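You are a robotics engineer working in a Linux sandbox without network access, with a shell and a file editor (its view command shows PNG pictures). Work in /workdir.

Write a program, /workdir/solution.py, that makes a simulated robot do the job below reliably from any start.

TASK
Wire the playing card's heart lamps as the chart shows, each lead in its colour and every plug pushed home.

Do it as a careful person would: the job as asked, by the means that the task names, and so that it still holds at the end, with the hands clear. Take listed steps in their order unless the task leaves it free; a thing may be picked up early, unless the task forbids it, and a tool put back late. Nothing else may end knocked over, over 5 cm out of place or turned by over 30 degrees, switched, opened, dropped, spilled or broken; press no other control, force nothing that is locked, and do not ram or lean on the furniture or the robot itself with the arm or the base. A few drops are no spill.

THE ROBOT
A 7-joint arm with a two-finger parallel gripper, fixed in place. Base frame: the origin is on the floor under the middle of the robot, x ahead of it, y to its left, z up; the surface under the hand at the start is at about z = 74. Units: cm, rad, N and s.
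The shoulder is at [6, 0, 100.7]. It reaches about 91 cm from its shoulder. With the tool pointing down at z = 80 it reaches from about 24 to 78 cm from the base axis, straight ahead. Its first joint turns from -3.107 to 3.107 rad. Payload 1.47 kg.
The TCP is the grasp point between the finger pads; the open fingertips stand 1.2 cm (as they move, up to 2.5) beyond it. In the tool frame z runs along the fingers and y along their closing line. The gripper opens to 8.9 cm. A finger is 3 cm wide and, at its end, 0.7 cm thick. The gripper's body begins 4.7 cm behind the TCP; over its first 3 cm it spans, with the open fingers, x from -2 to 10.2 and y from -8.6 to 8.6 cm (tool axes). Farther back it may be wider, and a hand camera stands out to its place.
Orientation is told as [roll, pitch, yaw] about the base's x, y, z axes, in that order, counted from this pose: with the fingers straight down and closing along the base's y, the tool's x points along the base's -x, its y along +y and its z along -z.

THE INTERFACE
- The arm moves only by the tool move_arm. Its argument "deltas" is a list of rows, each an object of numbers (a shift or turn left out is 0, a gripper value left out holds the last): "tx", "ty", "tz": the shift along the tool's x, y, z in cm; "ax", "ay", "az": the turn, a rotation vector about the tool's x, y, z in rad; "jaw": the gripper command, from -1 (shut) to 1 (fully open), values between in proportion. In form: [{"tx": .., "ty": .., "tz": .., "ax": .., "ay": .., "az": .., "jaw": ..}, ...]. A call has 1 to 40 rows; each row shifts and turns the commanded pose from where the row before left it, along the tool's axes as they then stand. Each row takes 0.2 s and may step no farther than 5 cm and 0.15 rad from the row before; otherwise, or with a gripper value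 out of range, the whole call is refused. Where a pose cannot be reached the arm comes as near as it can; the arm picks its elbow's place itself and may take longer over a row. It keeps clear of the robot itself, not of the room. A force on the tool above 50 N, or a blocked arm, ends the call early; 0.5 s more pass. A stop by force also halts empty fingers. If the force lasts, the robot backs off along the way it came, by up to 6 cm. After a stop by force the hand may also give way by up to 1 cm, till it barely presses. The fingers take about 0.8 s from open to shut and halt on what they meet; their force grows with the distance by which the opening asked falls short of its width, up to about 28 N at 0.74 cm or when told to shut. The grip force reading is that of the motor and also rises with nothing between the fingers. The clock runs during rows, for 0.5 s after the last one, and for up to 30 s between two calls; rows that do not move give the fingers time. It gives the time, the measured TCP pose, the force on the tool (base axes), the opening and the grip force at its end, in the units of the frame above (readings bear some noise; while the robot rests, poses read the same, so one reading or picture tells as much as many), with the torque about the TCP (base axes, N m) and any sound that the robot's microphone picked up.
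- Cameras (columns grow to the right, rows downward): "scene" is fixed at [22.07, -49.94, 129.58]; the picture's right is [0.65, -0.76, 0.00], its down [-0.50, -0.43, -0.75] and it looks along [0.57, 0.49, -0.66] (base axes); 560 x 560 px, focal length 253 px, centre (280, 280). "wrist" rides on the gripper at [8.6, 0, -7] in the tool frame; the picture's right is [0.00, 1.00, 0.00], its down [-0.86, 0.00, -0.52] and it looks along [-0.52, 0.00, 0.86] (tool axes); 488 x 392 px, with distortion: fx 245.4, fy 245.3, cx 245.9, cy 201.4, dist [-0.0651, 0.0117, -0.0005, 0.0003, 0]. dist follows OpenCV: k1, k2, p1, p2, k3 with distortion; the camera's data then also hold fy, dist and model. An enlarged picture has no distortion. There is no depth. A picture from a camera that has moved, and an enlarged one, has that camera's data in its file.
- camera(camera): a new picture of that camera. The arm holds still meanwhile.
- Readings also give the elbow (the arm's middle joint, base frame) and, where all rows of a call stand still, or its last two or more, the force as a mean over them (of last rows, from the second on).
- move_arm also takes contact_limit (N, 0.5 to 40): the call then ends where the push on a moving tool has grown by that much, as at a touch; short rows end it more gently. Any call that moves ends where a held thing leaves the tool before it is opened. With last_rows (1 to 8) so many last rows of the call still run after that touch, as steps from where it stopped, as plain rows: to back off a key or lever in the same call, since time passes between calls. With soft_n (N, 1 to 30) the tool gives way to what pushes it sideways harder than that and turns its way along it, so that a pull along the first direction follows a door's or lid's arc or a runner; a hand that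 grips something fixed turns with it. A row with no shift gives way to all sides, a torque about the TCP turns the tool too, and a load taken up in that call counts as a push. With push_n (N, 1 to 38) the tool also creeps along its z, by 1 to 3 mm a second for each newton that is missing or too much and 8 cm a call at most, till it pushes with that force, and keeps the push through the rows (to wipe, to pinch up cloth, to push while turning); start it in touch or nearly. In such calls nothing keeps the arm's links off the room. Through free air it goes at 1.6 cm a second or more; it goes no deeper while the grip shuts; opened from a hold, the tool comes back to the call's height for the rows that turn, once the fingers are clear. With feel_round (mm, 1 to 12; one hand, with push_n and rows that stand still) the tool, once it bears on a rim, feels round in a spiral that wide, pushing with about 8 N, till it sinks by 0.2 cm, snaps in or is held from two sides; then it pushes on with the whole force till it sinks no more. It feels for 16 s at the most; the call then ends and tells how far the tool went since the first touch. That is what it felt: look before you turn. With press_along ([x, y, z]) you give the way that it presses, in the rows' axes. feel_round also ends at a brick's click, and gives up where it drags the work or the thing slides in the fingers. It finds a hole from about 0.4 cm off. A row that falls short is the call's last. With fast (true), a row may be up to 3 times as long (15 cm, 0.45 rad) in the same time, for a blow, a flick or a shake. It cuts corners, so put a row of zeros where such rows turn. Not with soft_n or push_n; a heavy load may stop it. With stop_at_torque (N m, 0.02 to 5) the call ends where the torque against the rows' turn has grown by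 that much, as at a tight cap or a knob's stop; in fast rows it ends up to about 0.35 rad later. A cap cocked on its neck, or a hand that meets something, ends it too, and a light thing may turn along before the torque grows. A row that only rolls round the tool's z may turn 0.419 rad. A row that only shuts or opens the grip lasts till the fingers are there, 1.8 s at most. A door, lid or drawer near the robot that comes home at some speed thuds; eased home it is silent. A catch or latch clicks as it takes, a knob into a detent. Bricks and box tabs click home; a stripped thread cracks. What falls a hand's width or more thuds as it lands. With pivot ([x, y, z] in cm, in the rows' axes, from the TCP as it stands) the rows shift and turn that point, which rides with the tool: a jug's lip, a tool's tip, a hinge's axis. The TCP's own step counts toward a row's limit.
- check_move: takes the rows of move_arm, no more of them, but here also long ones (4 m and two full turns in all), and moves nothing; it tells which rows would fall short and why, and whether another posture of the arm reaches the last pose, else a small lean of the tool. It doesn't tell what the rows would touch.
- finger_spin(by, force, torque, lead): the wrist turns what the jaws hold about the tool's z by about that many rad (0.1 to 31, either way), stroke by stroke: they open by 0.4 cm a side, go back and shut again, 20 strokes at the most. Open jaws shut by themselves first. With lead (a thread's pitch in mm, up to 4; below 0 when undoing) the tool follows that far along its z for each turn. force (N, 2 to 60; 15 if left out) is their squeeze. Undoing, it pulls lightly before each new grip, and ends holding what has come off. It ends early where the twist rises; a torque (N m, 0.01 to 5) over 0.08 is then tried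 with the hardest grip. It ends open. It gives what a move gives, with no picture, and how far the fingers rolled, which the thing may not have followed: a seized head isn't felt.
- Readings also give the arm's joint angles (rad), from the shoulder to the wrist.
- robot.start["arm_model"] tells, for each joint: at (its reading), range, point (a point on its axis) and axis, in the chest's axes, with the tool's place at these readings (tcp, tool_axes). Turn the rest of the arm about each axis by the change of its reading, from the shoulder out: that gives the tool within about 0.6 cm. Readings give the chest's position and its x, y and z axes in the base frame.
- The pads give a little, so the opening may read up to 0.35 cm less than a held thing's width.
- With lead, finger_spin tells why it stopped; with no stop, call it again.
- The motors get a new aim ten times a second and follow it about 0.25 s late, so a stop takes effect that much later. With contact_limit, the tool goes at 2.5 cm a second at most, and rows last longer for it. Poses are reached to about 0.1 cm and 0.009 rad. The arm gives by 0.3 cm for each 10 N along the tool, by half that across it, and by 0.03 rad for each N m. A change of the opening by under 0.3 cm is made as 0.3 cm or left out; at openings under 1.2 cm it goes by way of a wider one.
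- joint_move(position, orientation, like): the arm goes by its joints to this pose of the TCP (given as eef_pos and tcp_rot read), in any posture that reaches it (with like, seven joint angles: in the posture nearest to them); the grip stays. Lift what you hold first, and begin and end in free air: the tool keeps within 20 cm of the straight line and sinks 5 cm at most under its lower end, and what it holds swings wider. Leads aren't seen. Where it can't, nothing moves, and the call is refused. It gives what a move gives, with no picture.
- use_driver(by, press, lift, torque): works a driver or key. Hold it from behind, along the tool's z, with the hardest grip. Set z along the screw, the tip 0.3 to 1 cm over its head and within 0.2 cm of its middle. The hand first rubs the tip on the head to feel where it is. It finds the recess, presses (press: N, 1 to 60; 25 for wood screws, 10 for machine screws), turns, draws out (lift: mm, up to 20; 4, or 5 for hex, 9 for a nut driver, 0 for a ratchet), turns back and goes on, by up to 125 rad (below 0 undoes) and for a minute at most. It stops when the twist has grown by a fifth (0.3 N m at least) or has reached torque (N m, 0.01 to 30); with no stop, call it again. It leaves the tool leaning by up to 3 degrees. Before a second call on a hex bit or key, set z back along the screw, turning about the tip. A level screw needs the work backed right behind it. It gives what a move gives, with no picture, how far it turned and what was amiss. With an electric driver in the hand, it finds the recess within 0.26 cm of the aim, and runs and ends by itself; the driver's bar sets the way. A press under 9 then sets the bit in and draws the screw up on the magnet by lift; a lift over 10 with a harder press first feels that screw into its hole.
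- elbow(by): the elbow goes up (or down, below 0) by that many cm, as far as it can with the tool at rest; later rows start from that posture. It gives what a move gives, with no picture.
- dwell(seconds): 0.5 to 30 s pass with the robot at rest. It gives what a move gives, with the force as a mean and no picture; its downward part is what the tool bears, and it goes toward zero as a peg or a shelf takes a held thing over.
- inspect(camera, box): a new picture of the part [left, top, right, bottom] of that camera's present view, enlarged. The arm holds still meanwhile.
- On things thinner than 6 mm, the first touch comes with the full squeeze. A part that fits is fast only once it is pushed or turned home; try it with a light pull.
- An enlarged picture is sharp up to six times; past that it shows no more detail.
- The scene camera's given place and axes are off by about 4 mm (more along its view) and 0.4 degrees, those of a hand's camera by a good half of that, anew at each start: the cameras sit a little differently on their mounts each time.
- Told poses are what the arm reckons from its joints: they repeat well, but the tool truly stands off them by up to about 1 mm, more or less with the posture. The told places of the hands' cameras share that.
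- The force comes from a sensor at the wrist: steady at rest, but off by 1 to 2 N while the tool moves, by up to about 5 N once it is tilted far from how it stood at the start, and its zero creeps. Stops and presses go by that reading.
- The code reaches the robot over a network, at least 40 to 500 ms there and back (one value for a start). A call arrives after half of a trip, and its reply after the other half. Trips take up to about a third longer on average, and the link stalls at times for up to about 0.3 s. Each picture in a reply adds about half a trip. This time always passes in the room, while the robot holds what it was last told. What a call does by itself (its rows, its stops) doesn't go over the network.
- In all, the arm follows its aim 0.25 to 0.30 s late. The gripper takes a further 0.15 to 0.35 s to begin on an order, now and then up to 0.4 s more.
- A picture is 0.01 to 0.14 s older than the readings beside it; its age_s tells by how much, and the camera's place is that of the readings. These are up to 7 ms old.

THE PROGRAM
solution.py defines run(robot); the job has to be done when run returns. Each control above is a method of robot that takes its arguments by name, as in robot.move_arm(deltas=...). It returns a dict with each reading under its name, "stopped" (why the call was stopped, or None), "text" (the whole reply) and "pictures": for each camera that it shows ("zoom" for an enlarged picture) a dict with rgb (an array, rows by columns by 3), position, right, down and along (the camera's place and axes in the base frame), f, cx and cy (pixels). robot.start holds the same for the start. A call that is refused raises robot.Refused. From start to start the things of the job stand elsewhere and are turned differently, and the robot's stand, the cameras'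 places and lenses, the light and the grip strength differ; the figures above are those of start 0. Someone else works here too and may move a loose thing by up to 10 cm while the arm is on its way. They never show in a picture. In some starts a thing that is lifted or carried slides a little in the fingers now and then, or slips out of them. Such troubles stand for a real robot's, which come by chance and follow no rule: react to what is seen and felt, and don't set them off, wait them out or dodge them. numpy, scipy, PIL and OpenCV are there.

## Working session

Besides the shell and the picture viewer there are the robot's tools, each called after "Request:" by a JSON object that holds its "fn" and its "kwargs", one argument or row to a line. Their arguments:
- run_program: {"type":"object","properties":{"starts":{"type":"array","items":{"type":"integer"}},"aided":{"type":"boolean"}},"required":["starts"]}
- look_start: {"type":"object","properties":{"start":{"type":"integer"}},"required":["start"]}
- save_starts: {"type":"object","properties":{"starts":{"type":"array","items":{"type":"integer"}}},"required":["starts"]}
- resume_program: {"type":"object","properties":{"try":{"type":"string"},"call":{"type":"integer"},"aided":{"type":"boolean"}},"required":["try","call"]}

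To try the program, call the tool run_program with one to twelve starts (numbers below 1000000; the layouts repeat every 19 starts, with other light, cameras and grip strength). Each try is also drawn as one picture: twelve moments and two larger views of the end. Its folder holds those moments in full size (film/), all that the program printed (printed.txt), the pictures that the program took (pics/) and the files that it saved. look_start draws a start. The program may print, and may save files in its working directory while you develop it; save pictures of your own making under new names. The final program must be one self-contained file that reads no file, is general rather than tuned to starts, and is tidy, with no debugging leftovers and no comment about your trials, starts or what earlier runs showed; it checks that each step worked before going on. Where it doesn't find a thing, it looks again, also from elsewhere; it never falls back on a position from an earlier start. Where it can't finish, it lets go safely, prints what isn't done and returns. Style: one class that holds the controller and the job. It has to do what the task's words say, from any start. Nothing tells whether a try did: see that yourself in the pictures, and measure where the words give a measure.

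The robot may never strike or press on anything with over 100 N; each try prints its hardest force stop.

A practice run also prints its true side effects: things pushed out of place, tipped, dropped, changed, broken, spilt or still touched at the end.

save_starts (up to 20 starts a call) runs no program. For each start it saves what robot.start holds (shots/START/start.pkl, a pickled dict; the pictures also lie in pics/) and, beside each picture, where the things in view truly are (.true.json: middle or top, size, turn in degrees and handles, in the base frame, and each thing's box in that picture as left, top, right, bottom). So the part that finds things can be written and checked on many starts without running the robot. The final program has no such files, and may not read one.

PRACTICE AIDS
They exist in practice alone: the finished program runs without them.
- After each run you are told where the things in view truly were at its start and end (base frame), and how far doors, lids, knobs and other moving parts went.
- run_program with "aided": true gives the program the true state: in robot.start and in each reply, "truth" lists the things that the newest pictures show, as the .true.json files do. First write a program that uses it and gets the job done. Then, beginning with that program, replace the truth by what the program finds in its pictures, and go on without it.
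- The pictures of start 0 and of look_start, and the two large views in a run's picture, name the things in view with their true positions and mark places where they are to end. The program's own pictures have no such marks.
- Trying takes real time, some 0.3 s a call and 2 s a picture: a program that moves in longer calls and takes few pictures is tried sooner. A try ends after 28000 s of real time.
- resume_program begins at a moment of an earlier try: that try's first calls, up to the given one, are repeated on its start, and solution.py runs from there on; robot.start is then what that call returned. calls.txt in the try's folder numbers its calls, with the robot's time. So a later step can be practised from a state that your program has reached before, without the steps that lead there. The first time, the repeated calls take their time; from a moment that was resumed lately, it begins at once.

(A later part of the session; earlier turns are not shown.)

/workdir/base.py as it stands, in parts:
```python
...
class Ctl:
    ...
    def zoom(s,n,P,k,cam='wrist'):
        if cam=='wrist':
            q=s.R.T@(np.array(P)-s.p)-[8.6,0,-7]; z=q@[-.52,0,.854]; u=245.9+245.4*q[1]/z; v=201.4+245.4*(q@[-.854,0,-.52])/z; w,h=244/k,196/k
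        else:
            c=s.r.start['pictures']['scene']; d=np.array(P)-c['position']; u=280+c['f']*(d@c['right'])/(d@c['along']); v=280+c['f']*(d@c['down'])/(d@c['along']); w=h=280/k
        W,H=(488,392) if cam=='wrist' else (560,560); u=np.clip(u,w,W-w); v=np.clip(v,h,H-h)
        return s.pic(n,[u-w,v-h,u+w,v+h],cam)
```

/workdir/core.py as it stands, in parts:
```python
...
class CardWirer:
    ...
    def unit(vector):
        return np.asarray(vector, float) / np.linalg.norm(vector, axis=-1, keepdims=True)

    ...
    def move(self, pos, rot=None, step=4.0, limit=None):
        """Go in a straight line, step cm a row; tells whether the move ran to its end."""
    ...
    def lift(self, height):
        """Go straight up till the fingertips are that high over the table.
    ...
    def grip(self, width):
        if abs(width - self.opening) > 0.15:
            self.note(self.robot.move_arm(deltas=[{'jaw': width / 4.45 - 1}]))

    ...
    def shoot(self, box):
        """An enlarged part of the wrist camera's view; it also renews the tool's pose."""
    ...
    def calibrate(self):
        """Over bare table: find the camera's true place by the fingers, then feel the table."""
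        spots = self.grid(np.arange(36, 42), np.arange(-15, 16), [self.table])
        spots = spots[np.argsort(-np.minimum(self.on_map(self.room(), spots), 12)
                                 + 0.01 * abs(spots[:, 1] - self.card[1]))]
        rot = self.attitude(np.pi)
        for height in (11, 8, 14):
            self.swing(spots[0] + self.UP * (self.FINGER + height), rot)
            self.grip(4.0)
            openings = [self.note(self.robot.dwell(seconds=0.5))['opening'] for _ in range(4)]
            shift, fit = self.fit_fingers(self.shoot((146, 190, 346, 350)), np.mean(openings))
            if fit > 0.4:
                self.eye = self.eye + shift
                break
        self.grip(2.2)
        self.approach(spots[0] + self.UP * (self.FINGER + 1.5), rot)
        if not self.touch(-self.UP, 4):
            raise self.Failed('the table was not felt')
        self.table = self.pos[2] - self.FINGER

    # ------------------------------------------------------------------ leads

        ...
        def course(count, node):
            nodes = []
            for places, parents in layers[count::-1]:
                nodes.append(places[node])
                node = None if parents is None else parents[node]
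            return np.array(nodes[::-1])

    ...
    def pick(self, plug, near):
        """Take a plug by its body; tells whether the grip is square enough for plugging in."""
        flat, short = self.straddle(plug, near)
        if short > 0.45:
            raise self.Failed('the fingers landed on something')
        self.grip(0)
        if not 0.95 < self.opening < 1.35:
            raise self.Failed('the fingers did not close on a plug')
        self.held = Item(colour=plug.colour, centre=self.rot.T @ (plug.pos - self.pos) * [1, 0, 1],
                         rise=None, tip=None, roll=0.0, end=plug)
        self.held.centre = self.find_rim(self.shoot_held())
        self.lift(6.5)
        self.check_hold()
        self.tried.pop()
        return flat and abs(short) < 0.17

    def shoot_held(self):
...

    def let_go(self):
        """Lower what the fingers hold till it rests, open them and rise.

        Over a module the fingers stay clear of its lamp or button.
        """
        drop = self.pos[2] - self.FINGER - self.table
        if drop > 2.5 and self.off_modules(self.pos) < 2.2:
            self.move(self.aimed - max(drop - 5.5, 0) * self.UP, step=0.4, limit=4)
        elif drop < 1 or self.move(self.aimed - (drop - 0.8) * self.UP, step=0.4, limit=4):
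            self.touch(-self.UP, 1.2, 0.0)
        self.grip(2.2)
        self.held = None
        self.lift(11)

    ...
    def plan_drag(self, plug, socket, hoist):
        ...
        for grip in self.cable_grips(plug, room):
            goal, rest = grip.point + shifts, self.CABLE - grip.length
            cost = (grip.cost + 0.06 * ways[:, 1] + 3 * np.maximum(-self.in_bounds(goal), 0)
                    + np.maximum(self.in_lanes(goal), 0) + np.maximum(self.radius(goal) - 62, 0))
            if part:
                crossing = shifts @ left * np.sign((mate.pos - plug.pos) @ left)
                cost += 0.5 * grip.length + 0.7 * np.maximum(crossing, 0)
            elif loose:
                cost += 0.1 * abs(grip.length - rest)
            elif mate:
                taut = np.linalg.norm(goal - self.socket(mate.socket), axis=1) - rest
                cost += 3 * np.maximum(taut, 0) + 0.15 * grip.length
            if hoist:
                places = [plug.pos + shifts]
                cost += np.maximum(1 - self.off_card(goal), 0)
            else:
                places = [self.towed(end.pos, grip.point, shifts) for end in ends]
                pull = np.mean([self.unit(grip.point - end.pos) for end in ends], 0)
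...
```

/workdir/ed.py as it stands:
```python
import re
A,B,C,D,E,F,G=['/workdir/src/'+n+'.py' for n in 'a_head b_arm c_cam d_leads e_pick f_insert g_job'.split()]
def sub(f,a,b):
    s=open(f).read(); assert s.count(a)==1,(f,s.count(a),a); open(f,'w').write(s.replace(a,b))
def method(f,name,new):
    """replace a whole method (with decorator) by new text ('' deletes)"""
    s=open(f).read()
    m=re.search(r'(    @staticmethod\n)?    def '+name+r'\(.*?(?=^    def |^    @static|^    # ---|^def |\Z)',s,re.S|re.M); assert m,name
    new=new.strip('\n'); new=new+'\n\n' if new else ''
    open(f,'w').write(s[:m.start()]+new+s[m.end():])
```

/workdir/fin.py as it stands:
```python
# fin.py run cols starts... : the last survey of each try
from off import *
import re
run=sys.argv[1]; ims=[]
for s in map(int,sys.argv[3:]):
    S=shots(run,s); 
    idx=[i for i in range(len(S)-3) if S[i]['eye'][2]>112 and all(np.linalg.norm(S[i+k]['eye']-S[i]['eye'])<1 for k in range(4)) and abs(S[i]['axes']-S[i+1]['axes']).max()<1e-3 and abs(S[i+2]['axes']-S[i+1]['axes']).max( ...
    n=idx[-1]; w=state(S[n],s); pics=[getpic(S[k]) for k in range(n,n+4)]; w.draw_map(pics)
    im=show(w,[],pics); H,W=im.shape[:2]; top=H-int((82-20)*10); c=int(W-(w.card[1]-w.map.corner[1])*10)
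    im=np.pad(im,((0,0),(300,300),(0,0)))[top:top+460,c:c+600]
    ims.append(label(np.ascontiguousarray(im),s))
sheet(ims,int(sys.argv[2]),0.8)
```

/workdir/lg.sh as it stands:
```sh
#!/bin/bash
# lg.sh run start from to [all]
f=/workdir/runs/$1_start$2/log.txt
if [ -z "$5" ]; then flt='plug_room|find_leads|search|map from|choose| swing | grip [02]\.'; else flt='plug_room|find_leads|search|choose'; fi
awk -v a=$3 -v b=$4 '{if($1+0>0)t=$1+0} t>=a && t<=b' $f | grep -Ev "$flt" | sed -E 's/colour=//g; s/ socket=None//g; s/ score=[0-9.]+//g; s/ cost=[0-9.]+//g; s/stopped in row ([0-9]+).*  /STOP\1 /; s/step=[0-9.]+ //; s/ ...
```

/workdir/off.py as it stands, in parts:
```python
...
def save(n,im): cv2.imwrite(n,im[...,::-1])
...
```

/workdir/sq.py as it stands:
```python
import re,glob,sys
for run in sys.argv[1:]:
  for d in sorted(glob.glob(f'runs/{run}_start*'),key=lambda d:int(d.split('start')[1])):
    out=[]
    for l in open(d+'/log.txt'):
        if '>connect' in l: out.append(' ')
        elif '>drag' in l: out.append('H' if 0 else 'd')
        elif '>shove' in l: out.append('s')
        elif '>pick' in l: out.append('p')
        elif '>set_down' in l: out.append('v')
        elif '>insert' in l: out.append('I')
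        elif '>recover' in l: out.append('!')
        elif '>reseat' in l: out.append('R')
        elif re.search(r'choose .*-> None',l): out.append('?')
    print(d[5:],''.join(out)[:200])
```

```bash
cd /workdir && cat rs.py xb.py build.sh && sed -n 660,680p runs/032*/032_start45/calls.txt 2>/dev/null | cut -c1-200; ls runs | tail -8; ls runs/034* | head
```

```text
"""rs.py run start pic body.py : builds solution.py that resumes with the state saved at that pic; body defines main(w)"""
from off import *
import re,base64,subprocess
run,start,n,body=sys.argv[1:5]; d=shots(run,start)[int(n)]
st=pickle.load(open(f'/workdir/shots/{int(start)%19}/start.pkl','rb')) if not glob.glob(f'shots/{start}/start.pkl') else pickle.load(open(f'shots/{start}/start.pkl','rb'))
felt={};name=None
for l in open(f'runs/{run}_start{start}/log.txt'):
    m=re.search(r'>find_socket (.*)$',l)
    if m: name=m.group(1)
    m=re.search(r'find_socket -> (\[.*\])',l)
    if m: felt[name]=eval(m.group(1))
S=dict(start={k:st[k] for k in('arm_model','chest position')},card=list(map(float,d['card'])),table=float(d['table']),white=d['white'].tolist(),seated=d['seated'],felt=felt,eye=(d['rot'].T@(d['eye']-d['pos'])).tolist())
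open('xr.py','w').write(f'''
RS={S!r}
def DEV_MAIN(robot):
    s=dict(robot.start); s.update(RS['start']); type(robot).start=s
    w=CardWirer(robot); w.card=np.array(RS['card']); w.table=RS['table']; w.white=np.array(RS['white']); w.seated=dict(RS['seated']); w.eye=np.array(RS['eye'])
    w.felt={{k:np.array(v) for k,v in RS['felt'].items() if k in w.seated}}; w.home={{k:v-1.1*w.heading(w.card[2]) for k,v in w.felt.items()}}
    main(w)
'''+open(body).read())
subprocess.run(['./build.sh','xr.py'])
def main(w):
    def look():
        w.shoot((96,150,396,392))
        p=w.robot.start['pictures']['scene']; 
        seen=np.array([p['right'],p['down'],p['along']])@(w.pos-np.array(p['position'])) if 'scene' in w.robot.start['pictures'] else None
    def look():
        w.shoot((96,150,396,392))
        seen=np.array([[0.65,-0.76,0],[-0.5,-0.43,-0.75],[0.57,0.49,-0.66]])@(w.pos-np.array([22.07,-49.94,129.58])); c=280+253*seen[:2]/seen[2]
        w.robot.inspect(camera='scene',box=[int(max(c[0]-40,0)),int(c[1]-40),int(max(c[0]-40,0)+80),int(c[1]+40)])
    look(); w.grip(2.2); look(); w.lift(2); look(); w.lift(6); look(); w.lift(11); look()
#!/bin/bash
cd /workdir; cat src/*.py > core.py
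if [ "$1" = final ]; then cp core.py solution.py; else cat core.py dev.py $1 > solution.py; fi
python3 -m py_compile solution.py && wc -l solution.py
032_start43
032_start44
032_start45
032_start46
032_start47
032_start48
033_start42
034_start45
calls.txt
film
film.png
log.txt
pics
printed.txt
shots.pkl
solution.py
```

```bash
cd /workdir && sed -n 655,680p runs/032_start45/calls.txt | cut -c1-220; grep -n "plan_drag ->" runs/032_start45/log.txt | cut -c1-300; ls runs/034_start45/pics
```

```text
655 1360.4 s inspect
656 1360.8 s inspect
657 1362.8 s joint_move
658 1363.0 s inspect
659 1363.5 s inspect
660 1367.2 s move_arm
661 1369.9 s joint_move
662 1370.2 s inspect
663 1374.4 s move_arm
664 1374.7 s inspect
665 1375.8 s move_arm
666 1378.9 s move_arm
667 1380.6 s move_arm
668 1382.0 s move_arm
669 1386.9 s move_arm
670 1388.1 s move_arm
671 1390.5 s move_arm
672 1392.2 s move_arm
673 1397.4 s move_arm
674 1398.9 s move_arm
675 1401.4 s joint_move
676 1401.7 s inspect
677 1402.1 s inspect
678 1404.1 s joint_move
679 1404.4 s inspect
680 1404.9 s inspect
729_zoom.json
729_zoom.png
730_zoom.json
730_zoom.png
732_zoom.json
732_zoom.png
733_zoom.json
733_zoom.png
735_zoom.json
735_zoom.png
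736_zoom.json
736_zoom.png
738_zoom.json
738_zoom.png
739_zoom.json
739_zoom.png
741_zoom.json
741_zoom.png
742_zoom.json
742_zoom.png
```

```bash
cd /workdir && W=260 ./lg.sh 032 45 1360 1402 all | head -40
```

```text
1360 swing [45.43,33.01,112.0] <rot 3.14 -0.00> -> None @ [45.41,33.03,112.03] F [-0.2,-0.4,-0.3] o 0.0 j [0.14,0.71] #654
1363 swing [51.19,33.01,108.29] <rot 3.14 -0.63> -> None @ [51.24,33.02,108.28] F [0.1,0.0,0.0] o 0.0 j [0.14,1.06] #657
 map from pics [206,207,208,209]
1363 >drag {green pos=[46.7,28.07,74.39] yaw=0.62 mate=[46.4,1.07,74.39] margin=33.89} 1 IN
1363 plan_drag {green pos=[46.7,28.07,74.39] yaw=0.62 mate=[46.4,1.07,74.39] margin=33.89} 1 IN False -> ({point=[33.5,15.88,73.99] yaw=-2.21 lean=0.00 length=15.50},[-8.35,5.51,0.0])
1367 grip 1.90 -> None @ [51.24,33.01,108.29] F [-0.1,0.0,-0.4] o 1.87 j [0.14,1.06] #660
1370 swing [33.5,15.88,85.53] <rot -2.21 -0.00> -> None @ [33.52,15.86,85.57] F [0.0,-0.2,0.0] o 1.87 j [-0.01,-0.4] #661
1370 find_cable <pic 210> {point=[33.58,15.82,73.99] yaw=-2.31 lean=0.00 length=15.50} green -> None
1374 move [33.58,15.82,78.03] <rot -2.31 -0.00> limit=5 -> True @ [33.5,15.82,78.01] F [-0.1,0.0,-0.1] o 1.87 j [0.0,-0.31] #663
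1374 find_cable <pic 211> {point=[33.58,15.82,73.99] yaw=-2.31 lean=0.00 length=15.50} green -> None
1376 move [33.58,15.82,77.63] <rot -2.31 -0.00> limit=5 -> True @ [33.53,15.85,77.59] F [-0.3,-0.1,0.1] o 1.87 j [0.0,-0.3] #665
1379 move [33.56,15.83,76.01] <rot -2.32 0.00> limit=2.50 -> False @ [33.56,15.86,76.55] F [-0.5,-0.4,0.3] o 1.87 j [0.0,-0.3] STOP11 #666
1379 touch [0,0,-1.0] 1.60 1.10 -> True @ [33.56,15.86,76.55] F [-0.5,-0.4,0.3] o 1.87 j [0.0,-0.3] STOP11 #666
1381 grip 0 -> None @ [33.57,15.86,76.55] F [-0.2,0.0,-0.3] o 0.29 j [0.0,-0.3] #667
1382 move [33.56,15.86,78.15] limit=5 -> True @ [33.52,15.86,78.17] F [0.1,0.0,-0.5] o 0.29 j [0.0,-0.3] #668
1387 move [25.21,21.37,78.15] limit=5 -> True @ [25.13,21.36,78.09] F [0.3,-0.4,-0.6] o 0.29 j [0.19,-0.05] #669
1387 >let_go
1388 move [25.18,21.36,77.37] limit=4 -> True @ [25.16,21.38,77.38] F [0.1,0.4,-0.1] o 0.24 j [0.19,-0.04] #670
1390 move [25.17,21.37,76.17] <rot -2.32 0.00> limit=2.50 -> False @ [25.21,21.41,76.57] F [0.4,-0.2,0.0] o 0.24 j [0.19,-0.04] STOP9 #671
1390 touch [0,0,-1.0] 1.20 0.00 -> True @ [25.21,21.41,76.57] F [0.4,-0.2,0.0] o 0.24 j [0.19,-0.04] STOP9 #671
1392 grip 2.20 -> None @ [25.13,21.34,76.58] F [-0.1,0.0,-0.2] o 2.16 j [0.19,-0.04] #672
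1397 move [25.21,21.41,87.52] limit=5 -> True @ [25.1,21.28,87.49] F [0.0,0.0,-0.1] o 2.16 j [0.16,-0.07] #673
1399 grip 0 -> None @ [25.11,21.28,87.5] F [0.3,0.0,0.1] o 0.0 j [0.16,-0.07] #674
1401 swing [45.43,28.07,112.0] <rot 3.14 -0.00> -> None @ [45.51,28.05,111.98] F [-0.1,0.0,0.0] o 0.0 j [0.05,0.62] #675
```

```bash
cd /workdir && cat > xb.py <<'EOF'
def main(w):
    def look():
        w.shoot((96,150,396,392))
    look(); w.grip(2.2); look()
    w.move(w.aimed+2.0*w.unit([8.35,-5.51,0])+0.15*w.UP, step=1.0, limit=5); look()
    w.lift(2); look(); w.lift(6); look(); w.lift(11); look()
EOF
python3 rs.py 032 45 211 xb.py
```

```text
1501 solution.py
```

Request:
{"fn": "resume_program", "kwargs": {
  "try": "032_start45",
  "call": 671
}}

```text
start 45: the program ran to its end; ended at 1403 s after 11 calls; force stops 0; side effects: none; picture: runs/035_start45/film.png
truly, at the start (base frame, cm): red lead middle [50.2, 25.6, 74.4]; red plug middle [60.9, 29.6, 74.6], turned -70.0 degrees; red plug middle [62.4, 25.5, 74.6], turned -70.0 degrees; blue lead middle [56.5, -22.4, 74.2]; blue plug middle [68.9, -21.0, 74.6], turned -101.0 degrees; blue plug middle [68.0, -25.3, 74.6], turned -101.0 degrees; green lead middle [66.3, -35.4, 74.2]; green lead middle [62.2, -51.6, 74.2]; green plug middle [71.8, -44.0, 74.6], turned -62.0 degrees; green plug middle [73.9, -47.9, 74.6], turned -62.0 degrees; green lead middle [61.1, 34.3, 74.2]; green plug middle [73.4, 35.4, 74.6], turned -95.0 degrees; green plug middle [73.0, 31.1, 74.6], turned -95.0 degrees; green lead middle [59.2, 53.3, 74.2]; green plug middle [70.6, 48.7, 74.6], turned -122.0 degrees; green plug middle [68.3, 45.0, 74.6], turned -122.0 degrees
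truly, at the end (base frame, cm): red lead middle [53.8, 3.3, 75.6]; blue lead middle [56.6, -5.9, 76.4]; green lead middle [53.1, 16.6, 76.2]; green lead middle [53.4, -13.3, 76.2]; green lead middle [33.2, 20.1, 74.3]; green plug middle [42.1, 27.1, 74.6], turned -92.0 degrees; green plug middle [45.7, 12.6, 74.7], turned -126.0 degrees; green lead middle [47.3, 3.1, 74.6]
```

```bash
cd /workdir && python3 -c "
from PIL import Image
import glob
f=sorted(glob.glob('runs/035_start45/pics/*zoom.png'))
ims=[Image.open(x).convert('RGB') for x in f]
w,h=ims[0].size; print(len(ims),w,h)
s=0.75; w=int(w*s);h=int(h*s)
m=Image.new('RGB',(w*3,h*2))
for i,im in enumerate(ims[:6]): m.paste(im.resize((w,h)),((i%3)*w,(i//3)*h))
m.save('tmp/m.png')"
```

```text
6 488 392
```

View /workdir/tmp/m.png

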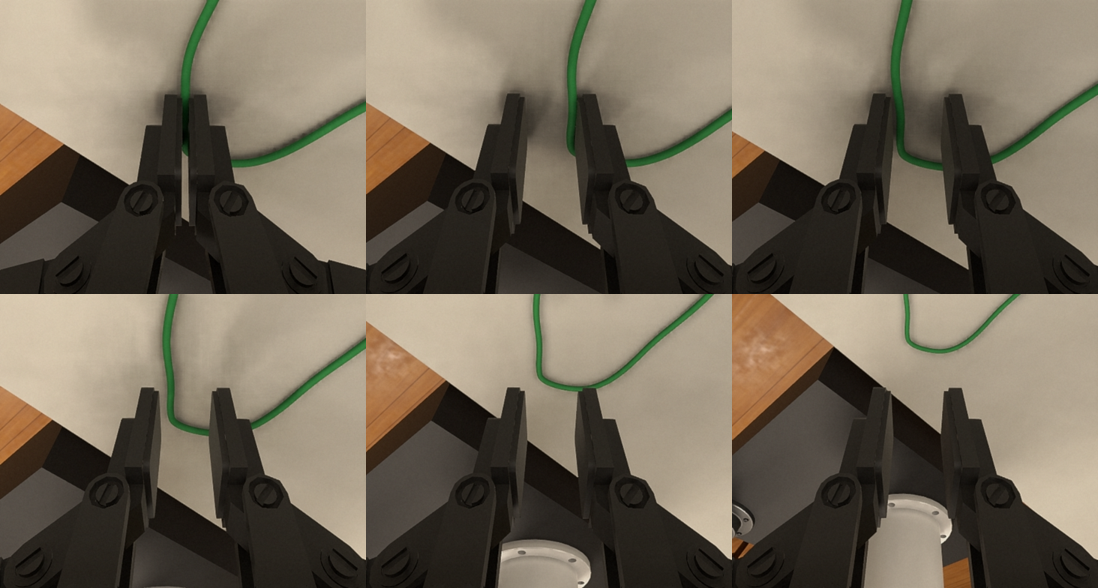

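```bash
cd /workdir && cp -r src src_035 && python3 - <<'EOF'
from ed import *
sub(E,'''    def let_go(self):
        """Lower what the fingers hold till it rests, open them and rise.

        Over a module the fingers stay clear of its lamp or button.
        """''','''    def let_go(self, back=None):
        """Lower what the fingers hold till it rests, open them and rise.

        Over a module the fingers stay clear of its lamp or button. They first draw back a
        little the given way, out of the bend that a towed cable makes round them.
        """''')
sub(E,'''        self.grip(2.2)
        self.held = None
        self.lift(11)

    # ------------------------------------------------------------------ dragging''','''        self.grip(2.2)
        self.held = None
        if back is not None:
            self.move(self.aimed + 1.8 * self.unit(back * [1, 1, 0]) + 0.15 * self.UP, limit=5)
        self.lift(11)

    # ------------------------------------------------------------------ dragging''')
sub(E,'''            self.tried.pop()
        self.let_go()
''','''            self.tried.pop()
        self.let_go(path[-2] - path[-1])
''')
sub(E,'''                cost += 0.1 * abs(grip.length - rest)
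''','''                overhang = 21 - plug.course[:, 0].min() - shifts[:, 0]
                cost += 0.1 * abs(grip.length - rest) + np.maximum(overhang, 0)
''')
EOF
awk 'length>100' src/*.py; ./build.sh; cat dev.py | head -80
```

```text
1492 solution.py

# ---- development wrapper ----
import pickle,time,traceback
_plain=run
def run(robot):
    L=open('log.txt','w'); W=CardWirer; st=dict(n=0,depth=0,pics=[])
    def log(*a): L.write(' '.join(str(x) for x in a)+'\n'); L.flush()
    def fmt(v):
        if isinstance(v,np.ndarray): return '<rot %.2f %.2f>'%(W.yaw_of(v),np.arcsin(-v[2,0])) if v.shape==(3,3) else (str(np.round(v,2).tolist()) if v.size<9 else '<arr>')
        if isinstance(v,(float,np.floating)): return '%.3f'%v
        if isinstance(v,Item):
            if hasattr(v,'rgb'): return '<pic %s>'%getattr(v,'n','')
            return '{'+' '.join(k+'='+(fmt(x) if k not in('mate','end') else (fmt(x.pos) if x else 'None')) for k,x in vars(v).items() if k not in('course',))+'}'
        if isinstance(v,(list,tuple)): return '('+','.join(fmt(x) for x in v)+')'
        if callable(v): return '<f>'
        return str(v)
    def wrap(name,state=False,enter=False):
        f=getattr(W,name)
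        def g(s,*a,**k):
            ind='  '*st['depth']
            if enter: log('%.0f'%s.reply['clock'],ind+'>'+name,*[fmt(x) for x in a]); st['depth']+=1
            try: r=f(s,*a,**k)
            except W.Failed as e: log('%.0f'%s.reply['clock'],ind+'!'+name,e); raise
            finally: st['depth']-=enter
            if not enter or r is not None:
                log('%.0f'%s.reply['clock'],ind+name,*([] if enter else [fmt(x) for x in a]+[f'{x}={fmt(y)}' for x,y in k.items()]),'->',fmt(r),
                    *(['@',fmt(s.pos),'F',fmt(np.array(s.reply['force'])),'o',s.opening,'j',fmt(s.joints[[2,6]]),str(s.reply['stopped'] or '')[:50],'SNAP' if 'snap' in s.reply['text'] else '','#%d'%st['n']] if state else []))
            if name in('find_pin',): log('   held',fmt(s.held))
            return r
        setattr(W,name,g)
    for n in 'shove find_card calibrate connect search pick drag set_down deliver insert recover push_home let_go find_socket stand_out reseat check_plug'.split(): wrap(n,enter=True)
    for n in 'move swing grip touch press'.split(): wrap(n,state=True)
    for n in DEV_PLAIN: wrap(n)
    sh=W.shoot
    def shoot(s,box):
        p=sh(s,box); p.n=len(st['pics']); st['pics'].append(1)
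        pickle.dump(dict(f=p.f,centre=p.centre,eye=p.eye,axes=p.axes,pos=s.pos,rot=s.rot,white=s.white,table=s.table,card=s.card,seated=dict(s.seated),held=None if s.held is None else {k:v for k,v in vars(s.held).items() if k!='end'},jpg=cv2.imencode('.png',p.rgb.astype(np.uint8))[1]),PK); PK.flush()
        return p
    PK=open('shots.pkl','wb'); W.shoot=shoot
    class Count:
        Refused=robot.Refused; start=robot.start
        def __getattr__(s,n):
            def f(**k): st['n']+=1; return getattr(robot,n)(**k)
            return f
    dm=W.draw_map
    def draw_map(s,pics): log('   map from pics',[p.n for p in pics]); return dm(s,pics)
    W.draw_map=draw_map
    t=time.time()
    try: DEV_MAIN(Count())
    finally: log('real %.0f s'%(time.time()-t))
DEV_PLAIN='match_card fit_fingers find_leads choose route fit_plug find_rim find_pin find_ring plan_drag find_cable plug_room depth locate'.split()
DEV_MAIN=_plain
```

Request:
{"fn": "run_program", "kwargs": {
  "starts": [42,43,45,49,50,51,52,53,54,55,56,57]
}}

```text
start 42: the program ran to its end; ended at 1398 s after 663 calls; force stops 0; side effects: none; picture: runs/036_start42/film.png
truly, at the start (base frame, cm): red lead middle [45.2, 36.9, 74.2]; red plug middle [56.8, 40.3, 74.6], turned -84.0 degrees; red plug middle [57.3, 35.9, 74.6], turned -84.0 degrees; blue lead middle [54.6, -20.4, 74.2]; blue plug middle [67.2, -19.9, 74.6], turned -110.0 degrees; blue plug middle [65.7, -24.0, 74.6], turned -110.0 degrees; green lead middle [69.5, -28.1, 74.3]; green plug middle [81.7, -27.1, 74.6], turned -93.0 degrees; green plug middle [81.5, -31.4, 74.6], turned -95.0 degrees; green lead middle [62.8, -31.3, 74.3]; green plug middle [73.4, -37.0, 74.6], turned -134.0 degrees; green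 plug middle [70.9, -40.9, 74.6], turned -128.0 degrees; green lead middle [60.7, 27.7, 74.2]; green plug middle [71.1, 33.2, 74.6], turned -62.0 degrees; green plug middle [73.2, 29.3, 74.6], turned -62.0 degrees; green lead middle [52.7, 45.9, 74.2]
truly, at the end (base frame, cm): red lead middle [54.6, 11.7, 76.3]; red plug middle [70.5, 6.6, 76.0], turned -90.0 degrees; red plug middle [55.0, 7.2, 76.0], turned -90.0 degrees; blue lead middle [58.8, -4.7, 78.8]; blue plug middle [70.7, 3.0, 76.0], turned 89.0 degrees; blue plug middle [55.2, -1.7, 76.0], turned -90.0 degrees; green lead middle [59.7, -6.5, 78.5]; green plug middle [70.7, -0.6, 76.0], turned -90.0 degrees; green plug middle [70.7, -9.7, 76.0], turned -90.0 degrees; green lead middle [59.0, -10.4, 80.5]; green plug middle [55.2, -9.7, 76.0], turned -90.0 degrees; green plug middle [70.7, -13.3, 76.0], turned -90.0 degrees; green lead middle [47.4, 3.2, 74.7]; green plug middle [55.2, 19.3, 76.0], turned -90.0 degrees; green plug middle [55.2, -13.3, 76.0], turned -90.0 degrees; green lead middle [54.6, 22.7, 75.6]
green lead: 2 OUT to 3 IN
green lead: 3 OUT to 4 IN
green lead: 2 IN to 1 OUT
red lead: battery to controller POWER
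blue lead: button to controller BUTTON
green lead: 1 IN to controller OUT

start 43: the program ran to its end; ended at 1685 s after 1012 calls; force stops 0; side effects: none; picture: runs/036_start43/film.png
truly, at the start (base frame, cm): red lead middle [60.0, 26.0, 74.2]; red plug middle [71.3, 30.2, 74.6], turned -80.0 degrees; red plug middle [72.0, 25.8, 74.6], turned -80.0 degrees; blue lead middle [52.6, -39.6, 74.2]; blue plug middle [61.6, -31.3, 74.6], turned -57.0 degrees; blue plug middle [64.0, -35.0, 74.6], turned -57.0 degrees; green lead middle [65.8, -40.9, 74.3]; green plug middle [77.3, -34.8, 74.6], turned -70.0 degrees; green plug middle [77.1, -39.6, 74.6], turned -66.0 degrees; green lead middle [59.1, -47.3, 74.3]; green plug middle [70.9, -46.1, 74.6], turned -100.0 degrees; green plug middle [71.3, -51.0, 74.6], turned -97.0 degrees; green lead middle [56.6, 16.4, 74.2]; green plug middle [67.5, 20.1, 74.6], turned -67.0 degrees; green plug middle [69.2, 16.1, 74.6], turned -67.0 degrees; green lead middle [52.9, 35.6, 74.2]
truly, at the end (base frame, cm): red lead middle [55.5, 2.5, 76.5]; red plug middle [70.5, -3.4, 76.0], turned -90.0 degrees; red plug middle [55.0, -2.8, 76.0], turned -90.0 degrees; blue lead middle [55.7, -14.0, 76.6]; blue plug middle [55.2, -11.7, 76.0], turned -90.0 degrees; blue plug middle [70.7, -7.0, 76.0], turned -90.0 degrees; green lead middle [60.2, -17.9, 75.8]; green plug middle [55.2, -19.7, 76.0], turned -90.0 degrees; green plug middle [70.7, -23.3, 76.0], turned -90.0 degrees; green lead middle [59.0, -15.1, 77.6]; green plug middle [70.7, -10.6, 76.0], turned -90.0 degrees; green plug middle [70.7, -19.7, 76.0], turned -90.0 degrees; green lead middle [48.6, -5.3, 75.1]; green plug middle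 [55.2, -23.3, 76.0], turned -90.0 degrees; green plug middle [55.2, 9.3, 76.0], turned -90.0 degrees; green lead middle [54.8, 12.9, 75.6]
green lead: 2 OUT to 3 IN
green lead: 3 OUT to 4 IN
1 OUT: the plug is not where it was; trying again
1 OUT: the plug is not where it was; trying again
1 OUT: the fingers landed on something; trying again
1 OUT: the fingers landed on something; trying again
1 OUT: the plug sits askew in the fingers; trying again
the green lead did not go into 1 OUT
green lead: 2 IN to 1 OUT
red lead: battery to controller POWER
blue lead: button to controller BUTTON
green lead: 1 IN to controller OUT

start 45: the program ran to its end; ended at 1283 s after 642 calls; force stops 0; side effects: none; picture: runs/036_start45/film.png
truly, at the start (base frame, cm): red lead middle [50.2, 25.6, 74.4]; red plug middle [60.9, 29.6, 74.6], turned -70.0 degrees; red plug middle [62.4, 25.5, 74.6], turned -70.0 degrees; blue lead middle [56.5, -22.4, 74.2]; blue plug middle [68.9, -21.0, 74.6], turned -101.0 degrees; blue plug middle [68.0, -25.3, 74.6], turned -101.0 degrees; green lead middle [66.3, -35.4, 74.2]; green lead middle [62.2, -51.6, 74.2]; green plug middle [71.8, -44.0, 74.6], turned -62.0 degrees; green plug middle [73.9, -47.9, 74.6], turned -62.0 degrees; green lead middle [61.1, 34.3, 74.2]; green plug middle [73.4, 35.4, 74.6], turned -95.0 degrees; green plug middle [73.0, 31.1, 74.6], turned -95.0 degrees; green lead middle [59.2, 53.3, 74.2]; green plug middle [70.6, 48.7, 74.6], turned -122.0 degrees; green plug middle [68.3, 45.0, 74.6], turned -122.0 degrees
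truly, at the end (base frame, cm): red lead middle [56.6, 12.1, 77.2]; red plug middle [55.0, 7.2, 76.0], turned -90.0 degrees; red plug middle [70.5, 6.6, 76.0], turned -91.0 degrees; blue lead middle [56.6, -6.3, 76.4]; blue plug middle [55.2, -1.7, 76.0], turned -90.0 degrees; blue plug middle [70.7, 3.0, 76.0], turned -89.0 degrees; green lead middle [53.5, -13.4, 76.2]; green plug middle [55.2, -9.7, 76.0], turned -90.0 degrees; green plug middle [70.7, -13.3, 76.0], turned -90.0 degrees; green lead middle [59.8, -5.2, 78.0]; green plug middle [70.7, -9.7, 76.0], turned -90.0 degrees; green plug middle [70.7, -0.6, 76.0], turned -91.0 degrees; green lead middle [47.5, 3.2, 74.6]; green plug middle [55.2, 19.3, 76.0], turned -90.0 degrees; green plug middle [55.2, -13.3, 76.0], turned -91.0 degrees; green lead middle [57.5, 14.7, 78.2]
green lead: 2 OUT to 3 IN
green lead: 3 OUT to 4 IN
green lead: 2 IN to 1 OUT
red lead: battery to controller POWER
blue lead: button to controller BUTTON
green lead: 1 IN to controller OUT

start 49: the program ran to its end; ended at 1350 s after 689 calls; force stops 0; side effects: none; picture: runs/036_start49/film.png
truly, at the start (base frame, cm): red lead middle [49.2, 33.7, 74.2]; red plug middle [61.1, 31.8, 74.6], turned -110.0 degrees; red plug middle [59.6, 27.6, 74.6], turned -110.0 degrees; blue lead middle [56.8, -31.5, 74.4]; blue plug middle [68.8, -30.9, 74.6], turned -102.0 degrees; green lead middle [67.3, -34.7, 74.2]; green plug middle [79.2, -38.0, 74.6], turned -115.0 degrees; green lead middle [61.3, -47.8, 74.2]; green plug middle [72.2, -53.6, 74.6], turned -108.0 degrees; green lead middle [66.5, 22.7, 74.3]; green plug middle [79.0, 21.3, 74.6], turned -120.0 degrees; green plug middle [76.8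, 17.5, 74.6], turned -120.0 degrees; green lead middle [67.4, 26.8, 74.2]; green plug middle [76.3, 35.3, 74.6], turned -57.0 degrees; green plug middle [78.8, 31.6, 74.6], turned -57.0 degrees
truly, at the end (base frame, cm): red lead middle [55.4, 2.5, 76.5]; red plug middle [70.5, -3.4, 76.0], turned -90.0 degrees; red plug middle [55.0, -2.8, 76.0], turned -90.0 degrees; blue lead middle [54.9, -13.4, 76.3]; blue plug middle [55.2, -11.7, 76.0], turned -90.0 degrees; blue plug middle [70.7, -7.0, 76.0], turned -89.0 degrees; green lead middle [60.6, -18.5, 78.6]; green plug middle [70.7, -19.7, 76.0], turned -90.0 degrees; green plug middle [70.7, -10.6, 76.0], turned -90.0 degrees; green lead middle [53.8, -21.9, 79.1]; green plug middle [55.2, -19.7, 76.0], turned -90.0 degrees; green plug middle [70.7, -23.3, 76.0], turned -90.0 degrees; green lead middle [47.4, -7.4, 74.8]; green plug middle [55.2, 9.3, 76.0], turned -90.0 degrees; green plug middle [55.2, -23.3, 76.0], turned -91.0 degrees; green lead middle [54.7, 12.6, 75.6]
green lead: 2 OUT to 3 IN
green lead: 3 OUT to 4 IN
green lead: 2 IN to 1 OUT
red lead: battery to controller POWER
blue lead: button to controller BUTTON
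green lead: 1 IN to controller OUT

start 50: the program ran to its end; ended at 1379 s after 705 calls; force stops 0; side effects: none; picture: runs/036_start50/film.png
truly, at the start (base frame, cm): red lead middle [61.9, 24.7, 74.2]; red plug middle [73.8, 26.0, 74.6], turned -94.0 degrees; red plug middle [73.5, 21.6, 74.6], turned -94.0 degrees; blue lead middle [49.3, -38.3, 74.3]; blue plug middle [61.7, -37.9, 74.6], turned -99.0 degrees; blue plug middle [60.9, -42.3, 74.6], turned -97.0 degrees; green lead middle [64.0, -42.7, 74.2]; green plug middle [75.7, -39.0, 74.6], turned -83.0 degrees; green plug middle [76.3, -43.4, 74.6], turned -83.0 degrees; green lead middle [60.4, -50.5, 74.2]; green plug middle [72.6, -48.7, 74.6], turned -92.0 degrees; green plug middle [72.5, -53.1, 74.6], turned -92.0 degrees; green lead middle [48.2, 11.2, 74.2]; green plug middle [59.8, 15.3, 74.6], turned -81.0 degrees; green plug middle [60.5, 10.9, 74.6], turned -81.0 degrees; green lead middle [61.4, 33.0, 74.2]
truly, at the end (base frame, cm): red lead middle [55.5, -2.5, 76.5]; red plug middle [70.5, -8.4, 76.0], turned -90.0 degrees; red plug middle [55.0, -7.8, 76.0], turned -90.0 degrees; blue lead middle [55.0, -18.3, 76.0]; blue plug middle [55.2, -16.7, 76.0], turned -90.0 degrees; blue plug middle [70.7, -12.0, 76.0], turned -90.0 degrees; green lead middle [59.5, -20.4, 77.4]; green plug middle [70.7, -24.7, 76.0], turned -90.0 degrees; green plug middle [70.7, -15.6, 76.0], turned -90.0 degrees; green lead middle [55.0, -31.9, 75.6]; green plug middle [55.2, -24.7, 76.0], turned -90.0 degrees; green plug middle [70.7, -28.3, 76.0], turned -90.0 degrees; green lead middle [48.9, -11.6, 74.8]; green plug middle [55.2, -28.3, 76.0], turned -90.0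 degrees; green plug middle [55.2, 4.3, 76.0], turned -90.0 degrees; green lead middle [54.7, 7.8, 75.6]
green lead: 2 OUT to 3 IN
green lead: 3 OUT to 4 IN
green lead: 2 IN to 1 OUT
red lead: battery to controller POWER
blue lead: button to controller BUTTON
green lead: 1 IN to controller OUT

start 51: the program ran to its end; ended at 1076 s after 639 calls; force stops 0; side effects: none; picture: runs/036_start51/film.png
truly, at the start (base frame, cm): red lead middle [53.8, 27.2, 74.3]; red plug middle [65.4, 31.1, 74.6], turned -79.0 degrees; red plug middle [65.4, 27.8, 74.6], turned -83.0 degrees; blue lead middle [71.5, -32.2, 74.2]; green lead middle [53.2, -45.3, 74.2]; green plug middle [64.6, -40.7, 74.6], turned -78.0 degrees; green plug middle [65.5, -45.0, 74.6], turned -78.0 degrees; green lead middle [50.8, -53.3, 74.2]; green plug middle [62.4, -49.2, 74.6], turned -81.0 degrees; green plug middle [63.1, -53.5, 74.6], turned -81.0 degrees; green lead middle [61.2, 23.8, 74.2]; green lead middle [71.5, 32.8, 74.2]
truly, at the end (base frame, cm): red lead middle [55.6, 2.7, 76.5]; red plug middle [70.5, -3.4, 76.1], turned -90.0 degrees; red plug middle [55.0, -2.8, 76.0], turned -90.0 degrees; blue lead middle [54.9, -13.3, 78.3]; blue plug middle [55.2, -11.7, 76.0], turned -90.0 degrees; blue plug middle [70.7, -7.0, 76.0], turned -90.0 degrees; green lead middle [55.4, -19.7, 79.3]; green plug middle [55.2, -19.7, 76.0], turned -90.0 degrees; green plug middle [70.7, -23.3, 76.0], turned -90.0 degrees; green lead middle [60.2, -17.8, 78.2]; green plug middle [70.7, -19.7, 76.0], turned -90.0 degrees; green plug middle [70.7, -10.6, 76.0], turned -90.0 degrees; green lead middle [47.4, -6.9, 74.7]; green plug middle [55.2, 9.3, 76.0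], turned -90.0 degrees; green plug middle [55.2, -23.3, 76.0], turned -90.0 degrees; green lead middle [56.2, 14.1, 75.0]
green lead: 2 OUT to 3 IN
green lead: 3 OUT to 4 IN
green lead: 2 IN to 1 OUT
red lead: battery to controller POWER
blue lead: button to controller BUTTON
green lead: 1 IN to controller OUT

start 52: the program ran to its end; ended at 1272 s after 687 calls; force stops 0; side effects: none; picture: runs/036_start52/film.png
truly, at the start (base frame, cm): red lead middle [69.2, 38.0, 74.2]; red plug middle [81.3, 37.8, 74.6], turned -101.0 degrees; red plug middle [80.4, 33.7, 74.6], turned -108.0 degrees; blue lead middle [57.4, -26.9, 74.2]; blue plug middle [69.1, -30.8, 74.6], turned -98.0 degrees; green lead middle [69.9, -35.9, 74.2]; green plug middle [81.8, -39.1, 74.6], turned -120.0 degrees; green plug middle [79.6, -42.9, 74.6], turned -120.0 degrees; green lead middle [49.5, -37.4, 74.2]; green plug middle [60.3, -43.3, 74.6], turned -129.0 degrees; green plug middle [57.6, -46.7, 74.6], turned -129.0 degrees; green lead middle [68.2, 34.0, 74.3]; green plug middle [79.2, 28.5, 74.6], turned -128.0 degrees; green plug middle [76.5, 25.1, 74.6], turned -127.0 degrees; green lead middle [61.8, 39.0, 74.4]; green plug middle [72.5, 45.3, 74.6], turned -70.0 degrees
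truly, at the end (base frame, cm): red lead middle [55.4, 7.5, 76.5]; red plug middle [70.5, 1.6, 76.0], turned -90.0 degrees; red plug middle [55.0, 2.2, 76.0], turned -90.0 degrees; blue lead middle [56.3, -9.6, 76.8]; blue plug middle [55.2, -6.7, 76.0], turned -90.0 degrees; blue plug middle [70.7, -2.0, 76.0], turned -90.0 degrees; green lead middle [60.4, -11.2, 78.5]; green plug middle [70.7, -14.7, 76.0], turned -90.0 degrees; green plug middle [70.7, -5.6, 76.0], turned -90.0 degrees; green lead middle [53.7, -15.4, 78.5]; green plug middle [55.2, -14.7, 76.0], turned -90.0 degrees; green plug middle [70.7, -18.3, 76.0], turned -90.0 degrees; green lead middle [47.2, -2.1, 74.7]; green plug middle [55.2, 14.3, 76.0], turned -90.0 degrees; green plug middle [55.2, -18.3, 76.0], turned -90.0 degrees; green lead middle [54.6, 17.7, 75.6]
green lead: 2 OUT to 3 IN
green lead: 3 OUT to 4 IN
green lead: 2 IN to 1 OUT
red lead: battery to controller POWER
blue lead: button to controller BUTTON
green lead: 1 IN to controller OUT

start 53: the program ran to its end; ended at 1535 s after 745 calls; force stops 0; side effects: none; picture: runs/036_start53/film.png
truly, at the start (base frame, cm): red lead middle [50.0, 32.0, 74.2]; red plug middle [62.0, 31.4, 74.6], turned -102.0 degrees; red plug middle [61.0, 27.1, 74.6], turned -103.0 degrees; blue lead middle [69.0, -44.5, 74.2]; blue plug middle [77.9, -36.0, 74.6], turned -57.0 degrees; blue plug middle [80.3, -39.7, 74.6], turned -57.0 degrees; green lead middle [56.7, -32.8, 74.2]; green plug middle [68.8, -30.2, 74.6], turned -88.0 degrees; green plug middle [68.9, -34.6, 74.6], turned -88.0 degrees; green lead middle [48.3, -55.9, 74.2]; green plug middle [59.4, -50.5, 74.6], turned -74.0 degrees; green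 plug middle [60.6, -54.7, 74.6], turned -74.0 degrees; green lead middle [67.4, 29.7, 74.2]; green plug middle [79.2, 26.1, 74.6], turned -117.0 degrees; green plug middle [77.1, 22.1, 74.6], turned -117.0 degrees; green lead middle [70.1, 40.4, 74.2]
truly, at the end (base frame, cm): red lead middle [55.6, -7.7, 76.8]; red plug middle [70.5, -3.4, 76.0], turned -90.0 degrees; red plug middle [55.0, -2.8, 76.0], turned -90.0 degrees; blue lead middle [55.1, -13.6, 76.4]; blue plug middle [55.2, -11.7, 76.0], turned -90.0 degrees; blue plug middle [70.7, -7.0, 76.0], turned -90.0 degrees; green lead middle [54.7, -26.6, 75.6]; green plug middle [55.2, -19.7, 76.0], turned -90.0 degrees; green plug middle [70.7, -23.3, 76.0], turned -90.0 degrees; green lead middle [59.6, -15.2, 77.4]; green plug middle [70.7, -19.7, 76.0], turned -90.0 degrees; green plug middle [70.7, -10.6, 76.0], turned -90.0 degrees; green lead middle [56.2, 1.5, 76.2]; green plug middle [55.2, 5.7, 76.0], turned -90.0 degrees; green plug middle [70.7, 9.3, 76.0], turned -90.0 degrees; green lead middle [48.3, -6.6, 74.7]
green lead: 2 OUT to 3 IN
green lead: 3 OUT to 4 IN
green lead: 2 IN to 1 OUT
red lead: battery to controller POWER
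blue lead: button to controller BUTTON
green lead: 1 IN to controller OUT

start 54: the program ran to its end; ended at 1115 s after 595 calls; force stops 0; side effects: none; picture: runs/036_start54/film.png
truly, at the start (base frame, cm): red lead middle [49.2, 30.1, 74.2]; red plug middle [60.9, 32.6, 74.6], turned -88.0 degrees; red plug middle [61.1, 28.2, 74.6], turned -88.0 degrees; blue lead middle [70.0, -41.8, 74.2]; green lead middle [51.5, -38.5, 74.2]; green plug middle [63.1, -34.4, 74.6], turned -81.0 degrees; green plug middle [63.8, -38.7, 74.6], turned -81.0 degrees; green lead middle [54.5, -57.7, 74.2]; green plug middle [65.1, -51.6, 74.6], turned -70.0 degrees; green plug middle [66.6, -55.7, 74.6], turned -70.0 degrees; green lead middle [53.1, 20.7, 74.2]; green plug middle [65.3, 19.0, 74.6], turned -108.0 degrees; green plug middle [63.9, 14.9, 74.6], turned -108.0 degrees; green lead middle [63.6, 45.2, 74.2]; green plug middle [75.6, 42.5, 74.6], turned -113.0 degrees; green plug middle [73.9, 38.5, 74.6], turned -113.0 degrees
truly, at the end (base frame, cm): red lead middle [54.7, 1.7, 76.2]; red plug middle [70.5, -3.4, 76.0], turned -90.0 degrees; red plug middle [55.0, -2.8, 76.0], turned -90.0 degrees; blue lead middle [55.1, -13.5, 76.3]; blue plug middle [55.2, -11.7, 76.0], turned -90.0 degrees; blue plug middle [70.7, -7.0, 76.0], turned -90.0 degrees; green lead middle [54.8, -26.8, 75.6]; green plug middle [55.2, -19.7, 76.0], turned -90.0 degrees; green plug middle [70.7, -23.3, 76.0], turned -90.0 degrees; green lead middle [59.6, -15.2, 77.4]; green plug middle [70.7, -19.7, 76.0], turned -90.0 degrees; green plug middle [70.7, -10.6, 76.0], turned -90.0 degrees; green lead middle [48.7, -6.8, 74.7]; green plug middle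 [55.2, -23.3, 76.0], turned -90.0 degrees; green plug middle [55.2, 9.3, 76.0], turned -90.0 degrees; green lead middle [54.7, 12.7, 75.6]
green lead: 2 OUT to 3 IN
green lead: 3 OUT to 4 IN
green lead: 2 IN to 1 OUT
red lead: battery to controller POWER
blue lead: button to controller BUTTON
green lead: 1 IN to controller OUT

start 55: the program ran to its end; ended at 1280 s after 738 calls; force stops 0; side effects: none; picture: runs/036_start55/film.png
truly, at the start (base frame, cm): red lead middle [59.9, 26.4, 74.2]; red plug middle [70.5, 30.2, 74.6], turned -91.0 degrees; red plug middle [72.6, 26.1, 74.6], turned -86.0 degrees; blue lead middle [51.2, -29.4, 74.2]; blue plug middle [63.8, -30.0, 74.6], turned -122.0 degrees; blue plug middle [61.5, -33.7, 74.6], turned -122.0 degrees; green lead middle [67.1, -32.0, 74.5]; green plug middle [79.6, -32.4, 74.6], turned -128.0 degrees; green plug middle [76.9, -35.8, 74.6], turned -129.0 degrees; green lead middle [51.1, -49.1, 74.2]; green plug middle [63.3, -50.1, 74.6], turned -105.0 degrees; green plug middle [62.2, -54.3, 74.6], turned -105.0 degrees; green lead middle [59.4, 21.5, 74.3]; green plug middle [71.6, 18.7, 74.6], turned -107.0 degrees; green plug middle [70.1, 16.3, 74.6], turned -108.0 degrees; green lead middle [71.3, 38.3, 74.2]
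truly, at the end (base frame, cm): red lead middle [55.6, 2.7, 76.6]; red plug middle [70.5, -3.4, 76.0], turned -90.0 degrees; red plug middle [55.0, -2.8, 76.0], turned -90.0 degrees; blue lead middle [56.3, -14.9, 76.6]; blue plug middle [55.2, -11.7, 76.0], turned -90.0 degrees; blue plug middle [70.7, -7.0, 76.0], turned -90.0 degrees; green lead middle [60.5, -13.6, 77.6]; green plug middle [70.7, -19.7, 76.0], turned -90.0 degrees; green plug middle [70.7, -10.6, 76.0], turned -91.0 degrees; green lead middle [55.0, -26.9, 75.6]; green plug middle [55.2, -19.7, 76.0], turned -90.0 degrees; green plug middle [70.7, -23.3, 76.0], turned -90.0 degrees; green lead middle [48.0, -6.9, 75.3]; green plug middle [55.2, -23.3, 76.0], turned -90.0 degrees; green plug middle [55.2, 9.3, 76.0], turned 90.0 degrees; green lead middle [54.7, 12.7, 75.7]
green lead: 2 OUT to 3 IN
green lead: 3 OUT to 4 IN
green lead: 2 IN to 1 OUT
red lead: battery to controller POWER
blue lead: button to controller BUTTON
green lead: 1 IN to controller OUT

start 56: the program ran to its end; ended at 1341 s after 733 calls; force stops 0; side effects: none; picture: runs/036_start56/film.png
truly, at the start (base frame, cm): red lead middle [51.7, 35.0, 74.5]; blue lead middle [48.6, -24.2, 74.2]; blue plug middle [60.1, -19.8, 74.6], turned -79.0 degrees; blue plug middle [60.9, -24.1, 74.6], turned -79.0 degrees; green lead middle [67.4, -36.8, 74.2]; green plug middle [77.9, -31.1, 74.6], turned -64.0 degrees; green plug middle [79.8, -35.0, 74.6], turned -64.0 degrees; green lead middle [54.7, -50.9, 74.2]; green plug middle [64.2, -43.1, 74.6], turned -61.0 degrees; green plug middle [66.4, -46.9, 74.6], turned -61.0 degrees; green lead middle [53.8, 32.9, 74.3]; green lead middle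 [72.3, 37.9, 74.2]; dial pillar middle [50.3, -65.0, 75.0], turned 90.0 degrees
truly, at the end (base frame, cm): red lead middle [55.5, 12.6, 76.5]; red plug middle [70.5, 6.6, 76.0], turned -90.0 degrees; red plug middle [55.0, 7.2, 76.0], turned -90.0 degrees; blue lead middle [57.7, 4.5, 77.7]; blue plug middle [70.7, 3.0, 76.0], turned -89.0 degrees; blue plug middle [55.2, -1.7, 76.0], turned -90.0 degrees; green lead middle [54.5, -16.3, 75.6]; green plug middle [55.2, -9.7, 76.0], turned -90.0 degrees; green plug middle [70.7, -13.3, 76.0], turned -90.0 degrees; green lead middle [59.6, -5.2, 77.2]; green plug middle [70.7, -9.7, 76.0], turned -90.0 degrees; green plug middle [70.7, -0.6, 76.0], turned -90.0 degrees; green lead middle [47.4, 3.3, 74.6]; green plug middle [55.2, 19.3, 76.0], turned -90.0 degrees; green plug middle [55.2, -13.3, 76.0], turned -90.0 degrees; green lead middle [55.5, 23.9, 75.3]
green lead: 2 OUT to 3 IN
green lead: 3 OUT to 4 IN
green lead: 2 IN to 1 OUT
red lead: battery to controller POWER
controller BUTTON: the cable is not where it was; trying again
controller BUTTON: the fingers did not close on a cable; trying again
blue lead: button to controller BUTTON
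green lead: 1 IN to controller OUT

start 57: the program ran to its end; ended at 1273 s after 707 calls; force stops 0; side effects: none; picture: runs/036_start57/film.png
truly, at the start (base frame, cm): red lead middle [64.6, 31.9, 74.2]; red plug middle [75.0, 25.8, 74.6], turned -110.0 degrees; blue lead middle [69.3, -31.5, 74.5]; blue plug middle [80.9, -35.0, 74.6], turned -119.0 degrees; blue plug middle [78.8, -38.9, 74.6], turned -119.0 degrees; green lead middle [50.8, -34.2, 74.3]; green plug middle [63.2, -33.7, 74.6], turned -102.0 degrees; green plug middle [62.4, -38.2, 74.6], turned -98.0 degrees; green lead middle [63.2, -39.9, 74.2]; green plug middle [74.1, -45.5, 74.6], turned -127.0 degrees; green plug middle [71.5, -49.0, 74.6], turned -127.0 degrees; green lead middle [52.3, 17.4, 74.2]; green plug middle [64.0, 19.6, 74.6], turned -82.0 degrees; green plug middle [64.7, 15.2, 74.6], turned -82.0 degrees; green lead middle [66.5, 42.3, 74.2]
truly, at the end (base frame, cm): red lead middle [55.5, 2.5, 76.5]; red plug middle [70.5, -3.4, 76.0], turned -90.0 degrees; red plug middle [55.0, -2.8, 76.0], turned -90.0 degrees; blue lead middle [54.7, -13.3, 76.0]; blue plug middle [55.2, -11.7, 76.0], turned -90.0 degrees; blue plug middle [70.7, -7.0, 76.0], turned -90.0 degrees; green lead middle [54.4, -26.4, 75.6]; green plug middle [55.2, -19.7, 76.0], turned -90.0 degrees; green plug middle [70.7, -23.3, 76.0], turned -90.0 degrees; green lead middle [59.5, -15.2, 77.4]; green plug middle [70.7, -19.7, 76.0], turned -90.0 degrees; green plug middle [70.7, -10.6, 76.0], turned -90.0 degrees; green lead middle [48.6, -6.3, 74.8]; green plug middle [55.2, -23.3, 76.0], turned -90.0 degrees; green plug middle [55.2, 9.3, 76.0], turned -90.0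 degrees; green lead middle [54.7, 12.7, 75.6]
green lead: 2 OUT to 3 IN
green lead: 3 OUT to 4 IN
green lead: 2 IN to 1 OUT
red lead: battery to controller POWER
blue lead: button to controller BUTTON
green lead: 1 IN to controller OUT
```

```bash
cd /workdir && python3 sq.py 036 2>&1 | cut -c1-600; python3 fin.py 036 4 42 43 45 49 50 51 52 53 54 55 56 57
```

```text
036_start42  dpI spI dpI pI ddpI pI pI pI pI spI dpI pI
036_start43  pI spI pI pI ddpI dddddddddp!p!p!p!ddddp!v pI dpI pI pvpI pI pI pI
036_start45  dpI dpI dpI pI dpI pI pI spI pI pI dpI pI
036_start49  ddpI pI dpvpI pI dpI pI pI pI ddpI pI dpI pI
036_start50  pI spI dpI dpI dpI pI dpI pI ddpI dpI dpI pI
036_start51  dpI spI dpI pI dpI pI pI pI dpI pI dpI pI
036_start52  dpI sspI ddpI pI pI pI dpI pI dpI pI dpI pI
036_start53  dddpI dpI ddpI dpI dpI pI pI pI dpI pI dpI pI
036_start54  pI spI dpI pI pI pI pI pI dpI pI dpI pI
036_start55  pvdpI dpI dpI pI dpI pI dpI pI dpI pI ddpI pvpI
036_start56  pI dpI dddpI pI dpI pI pI pI pI ddd!d!pI dpI pI
036_start57  pI spI dpI pI ddpI dpI dpI pI ddpI pI dpI pI
```

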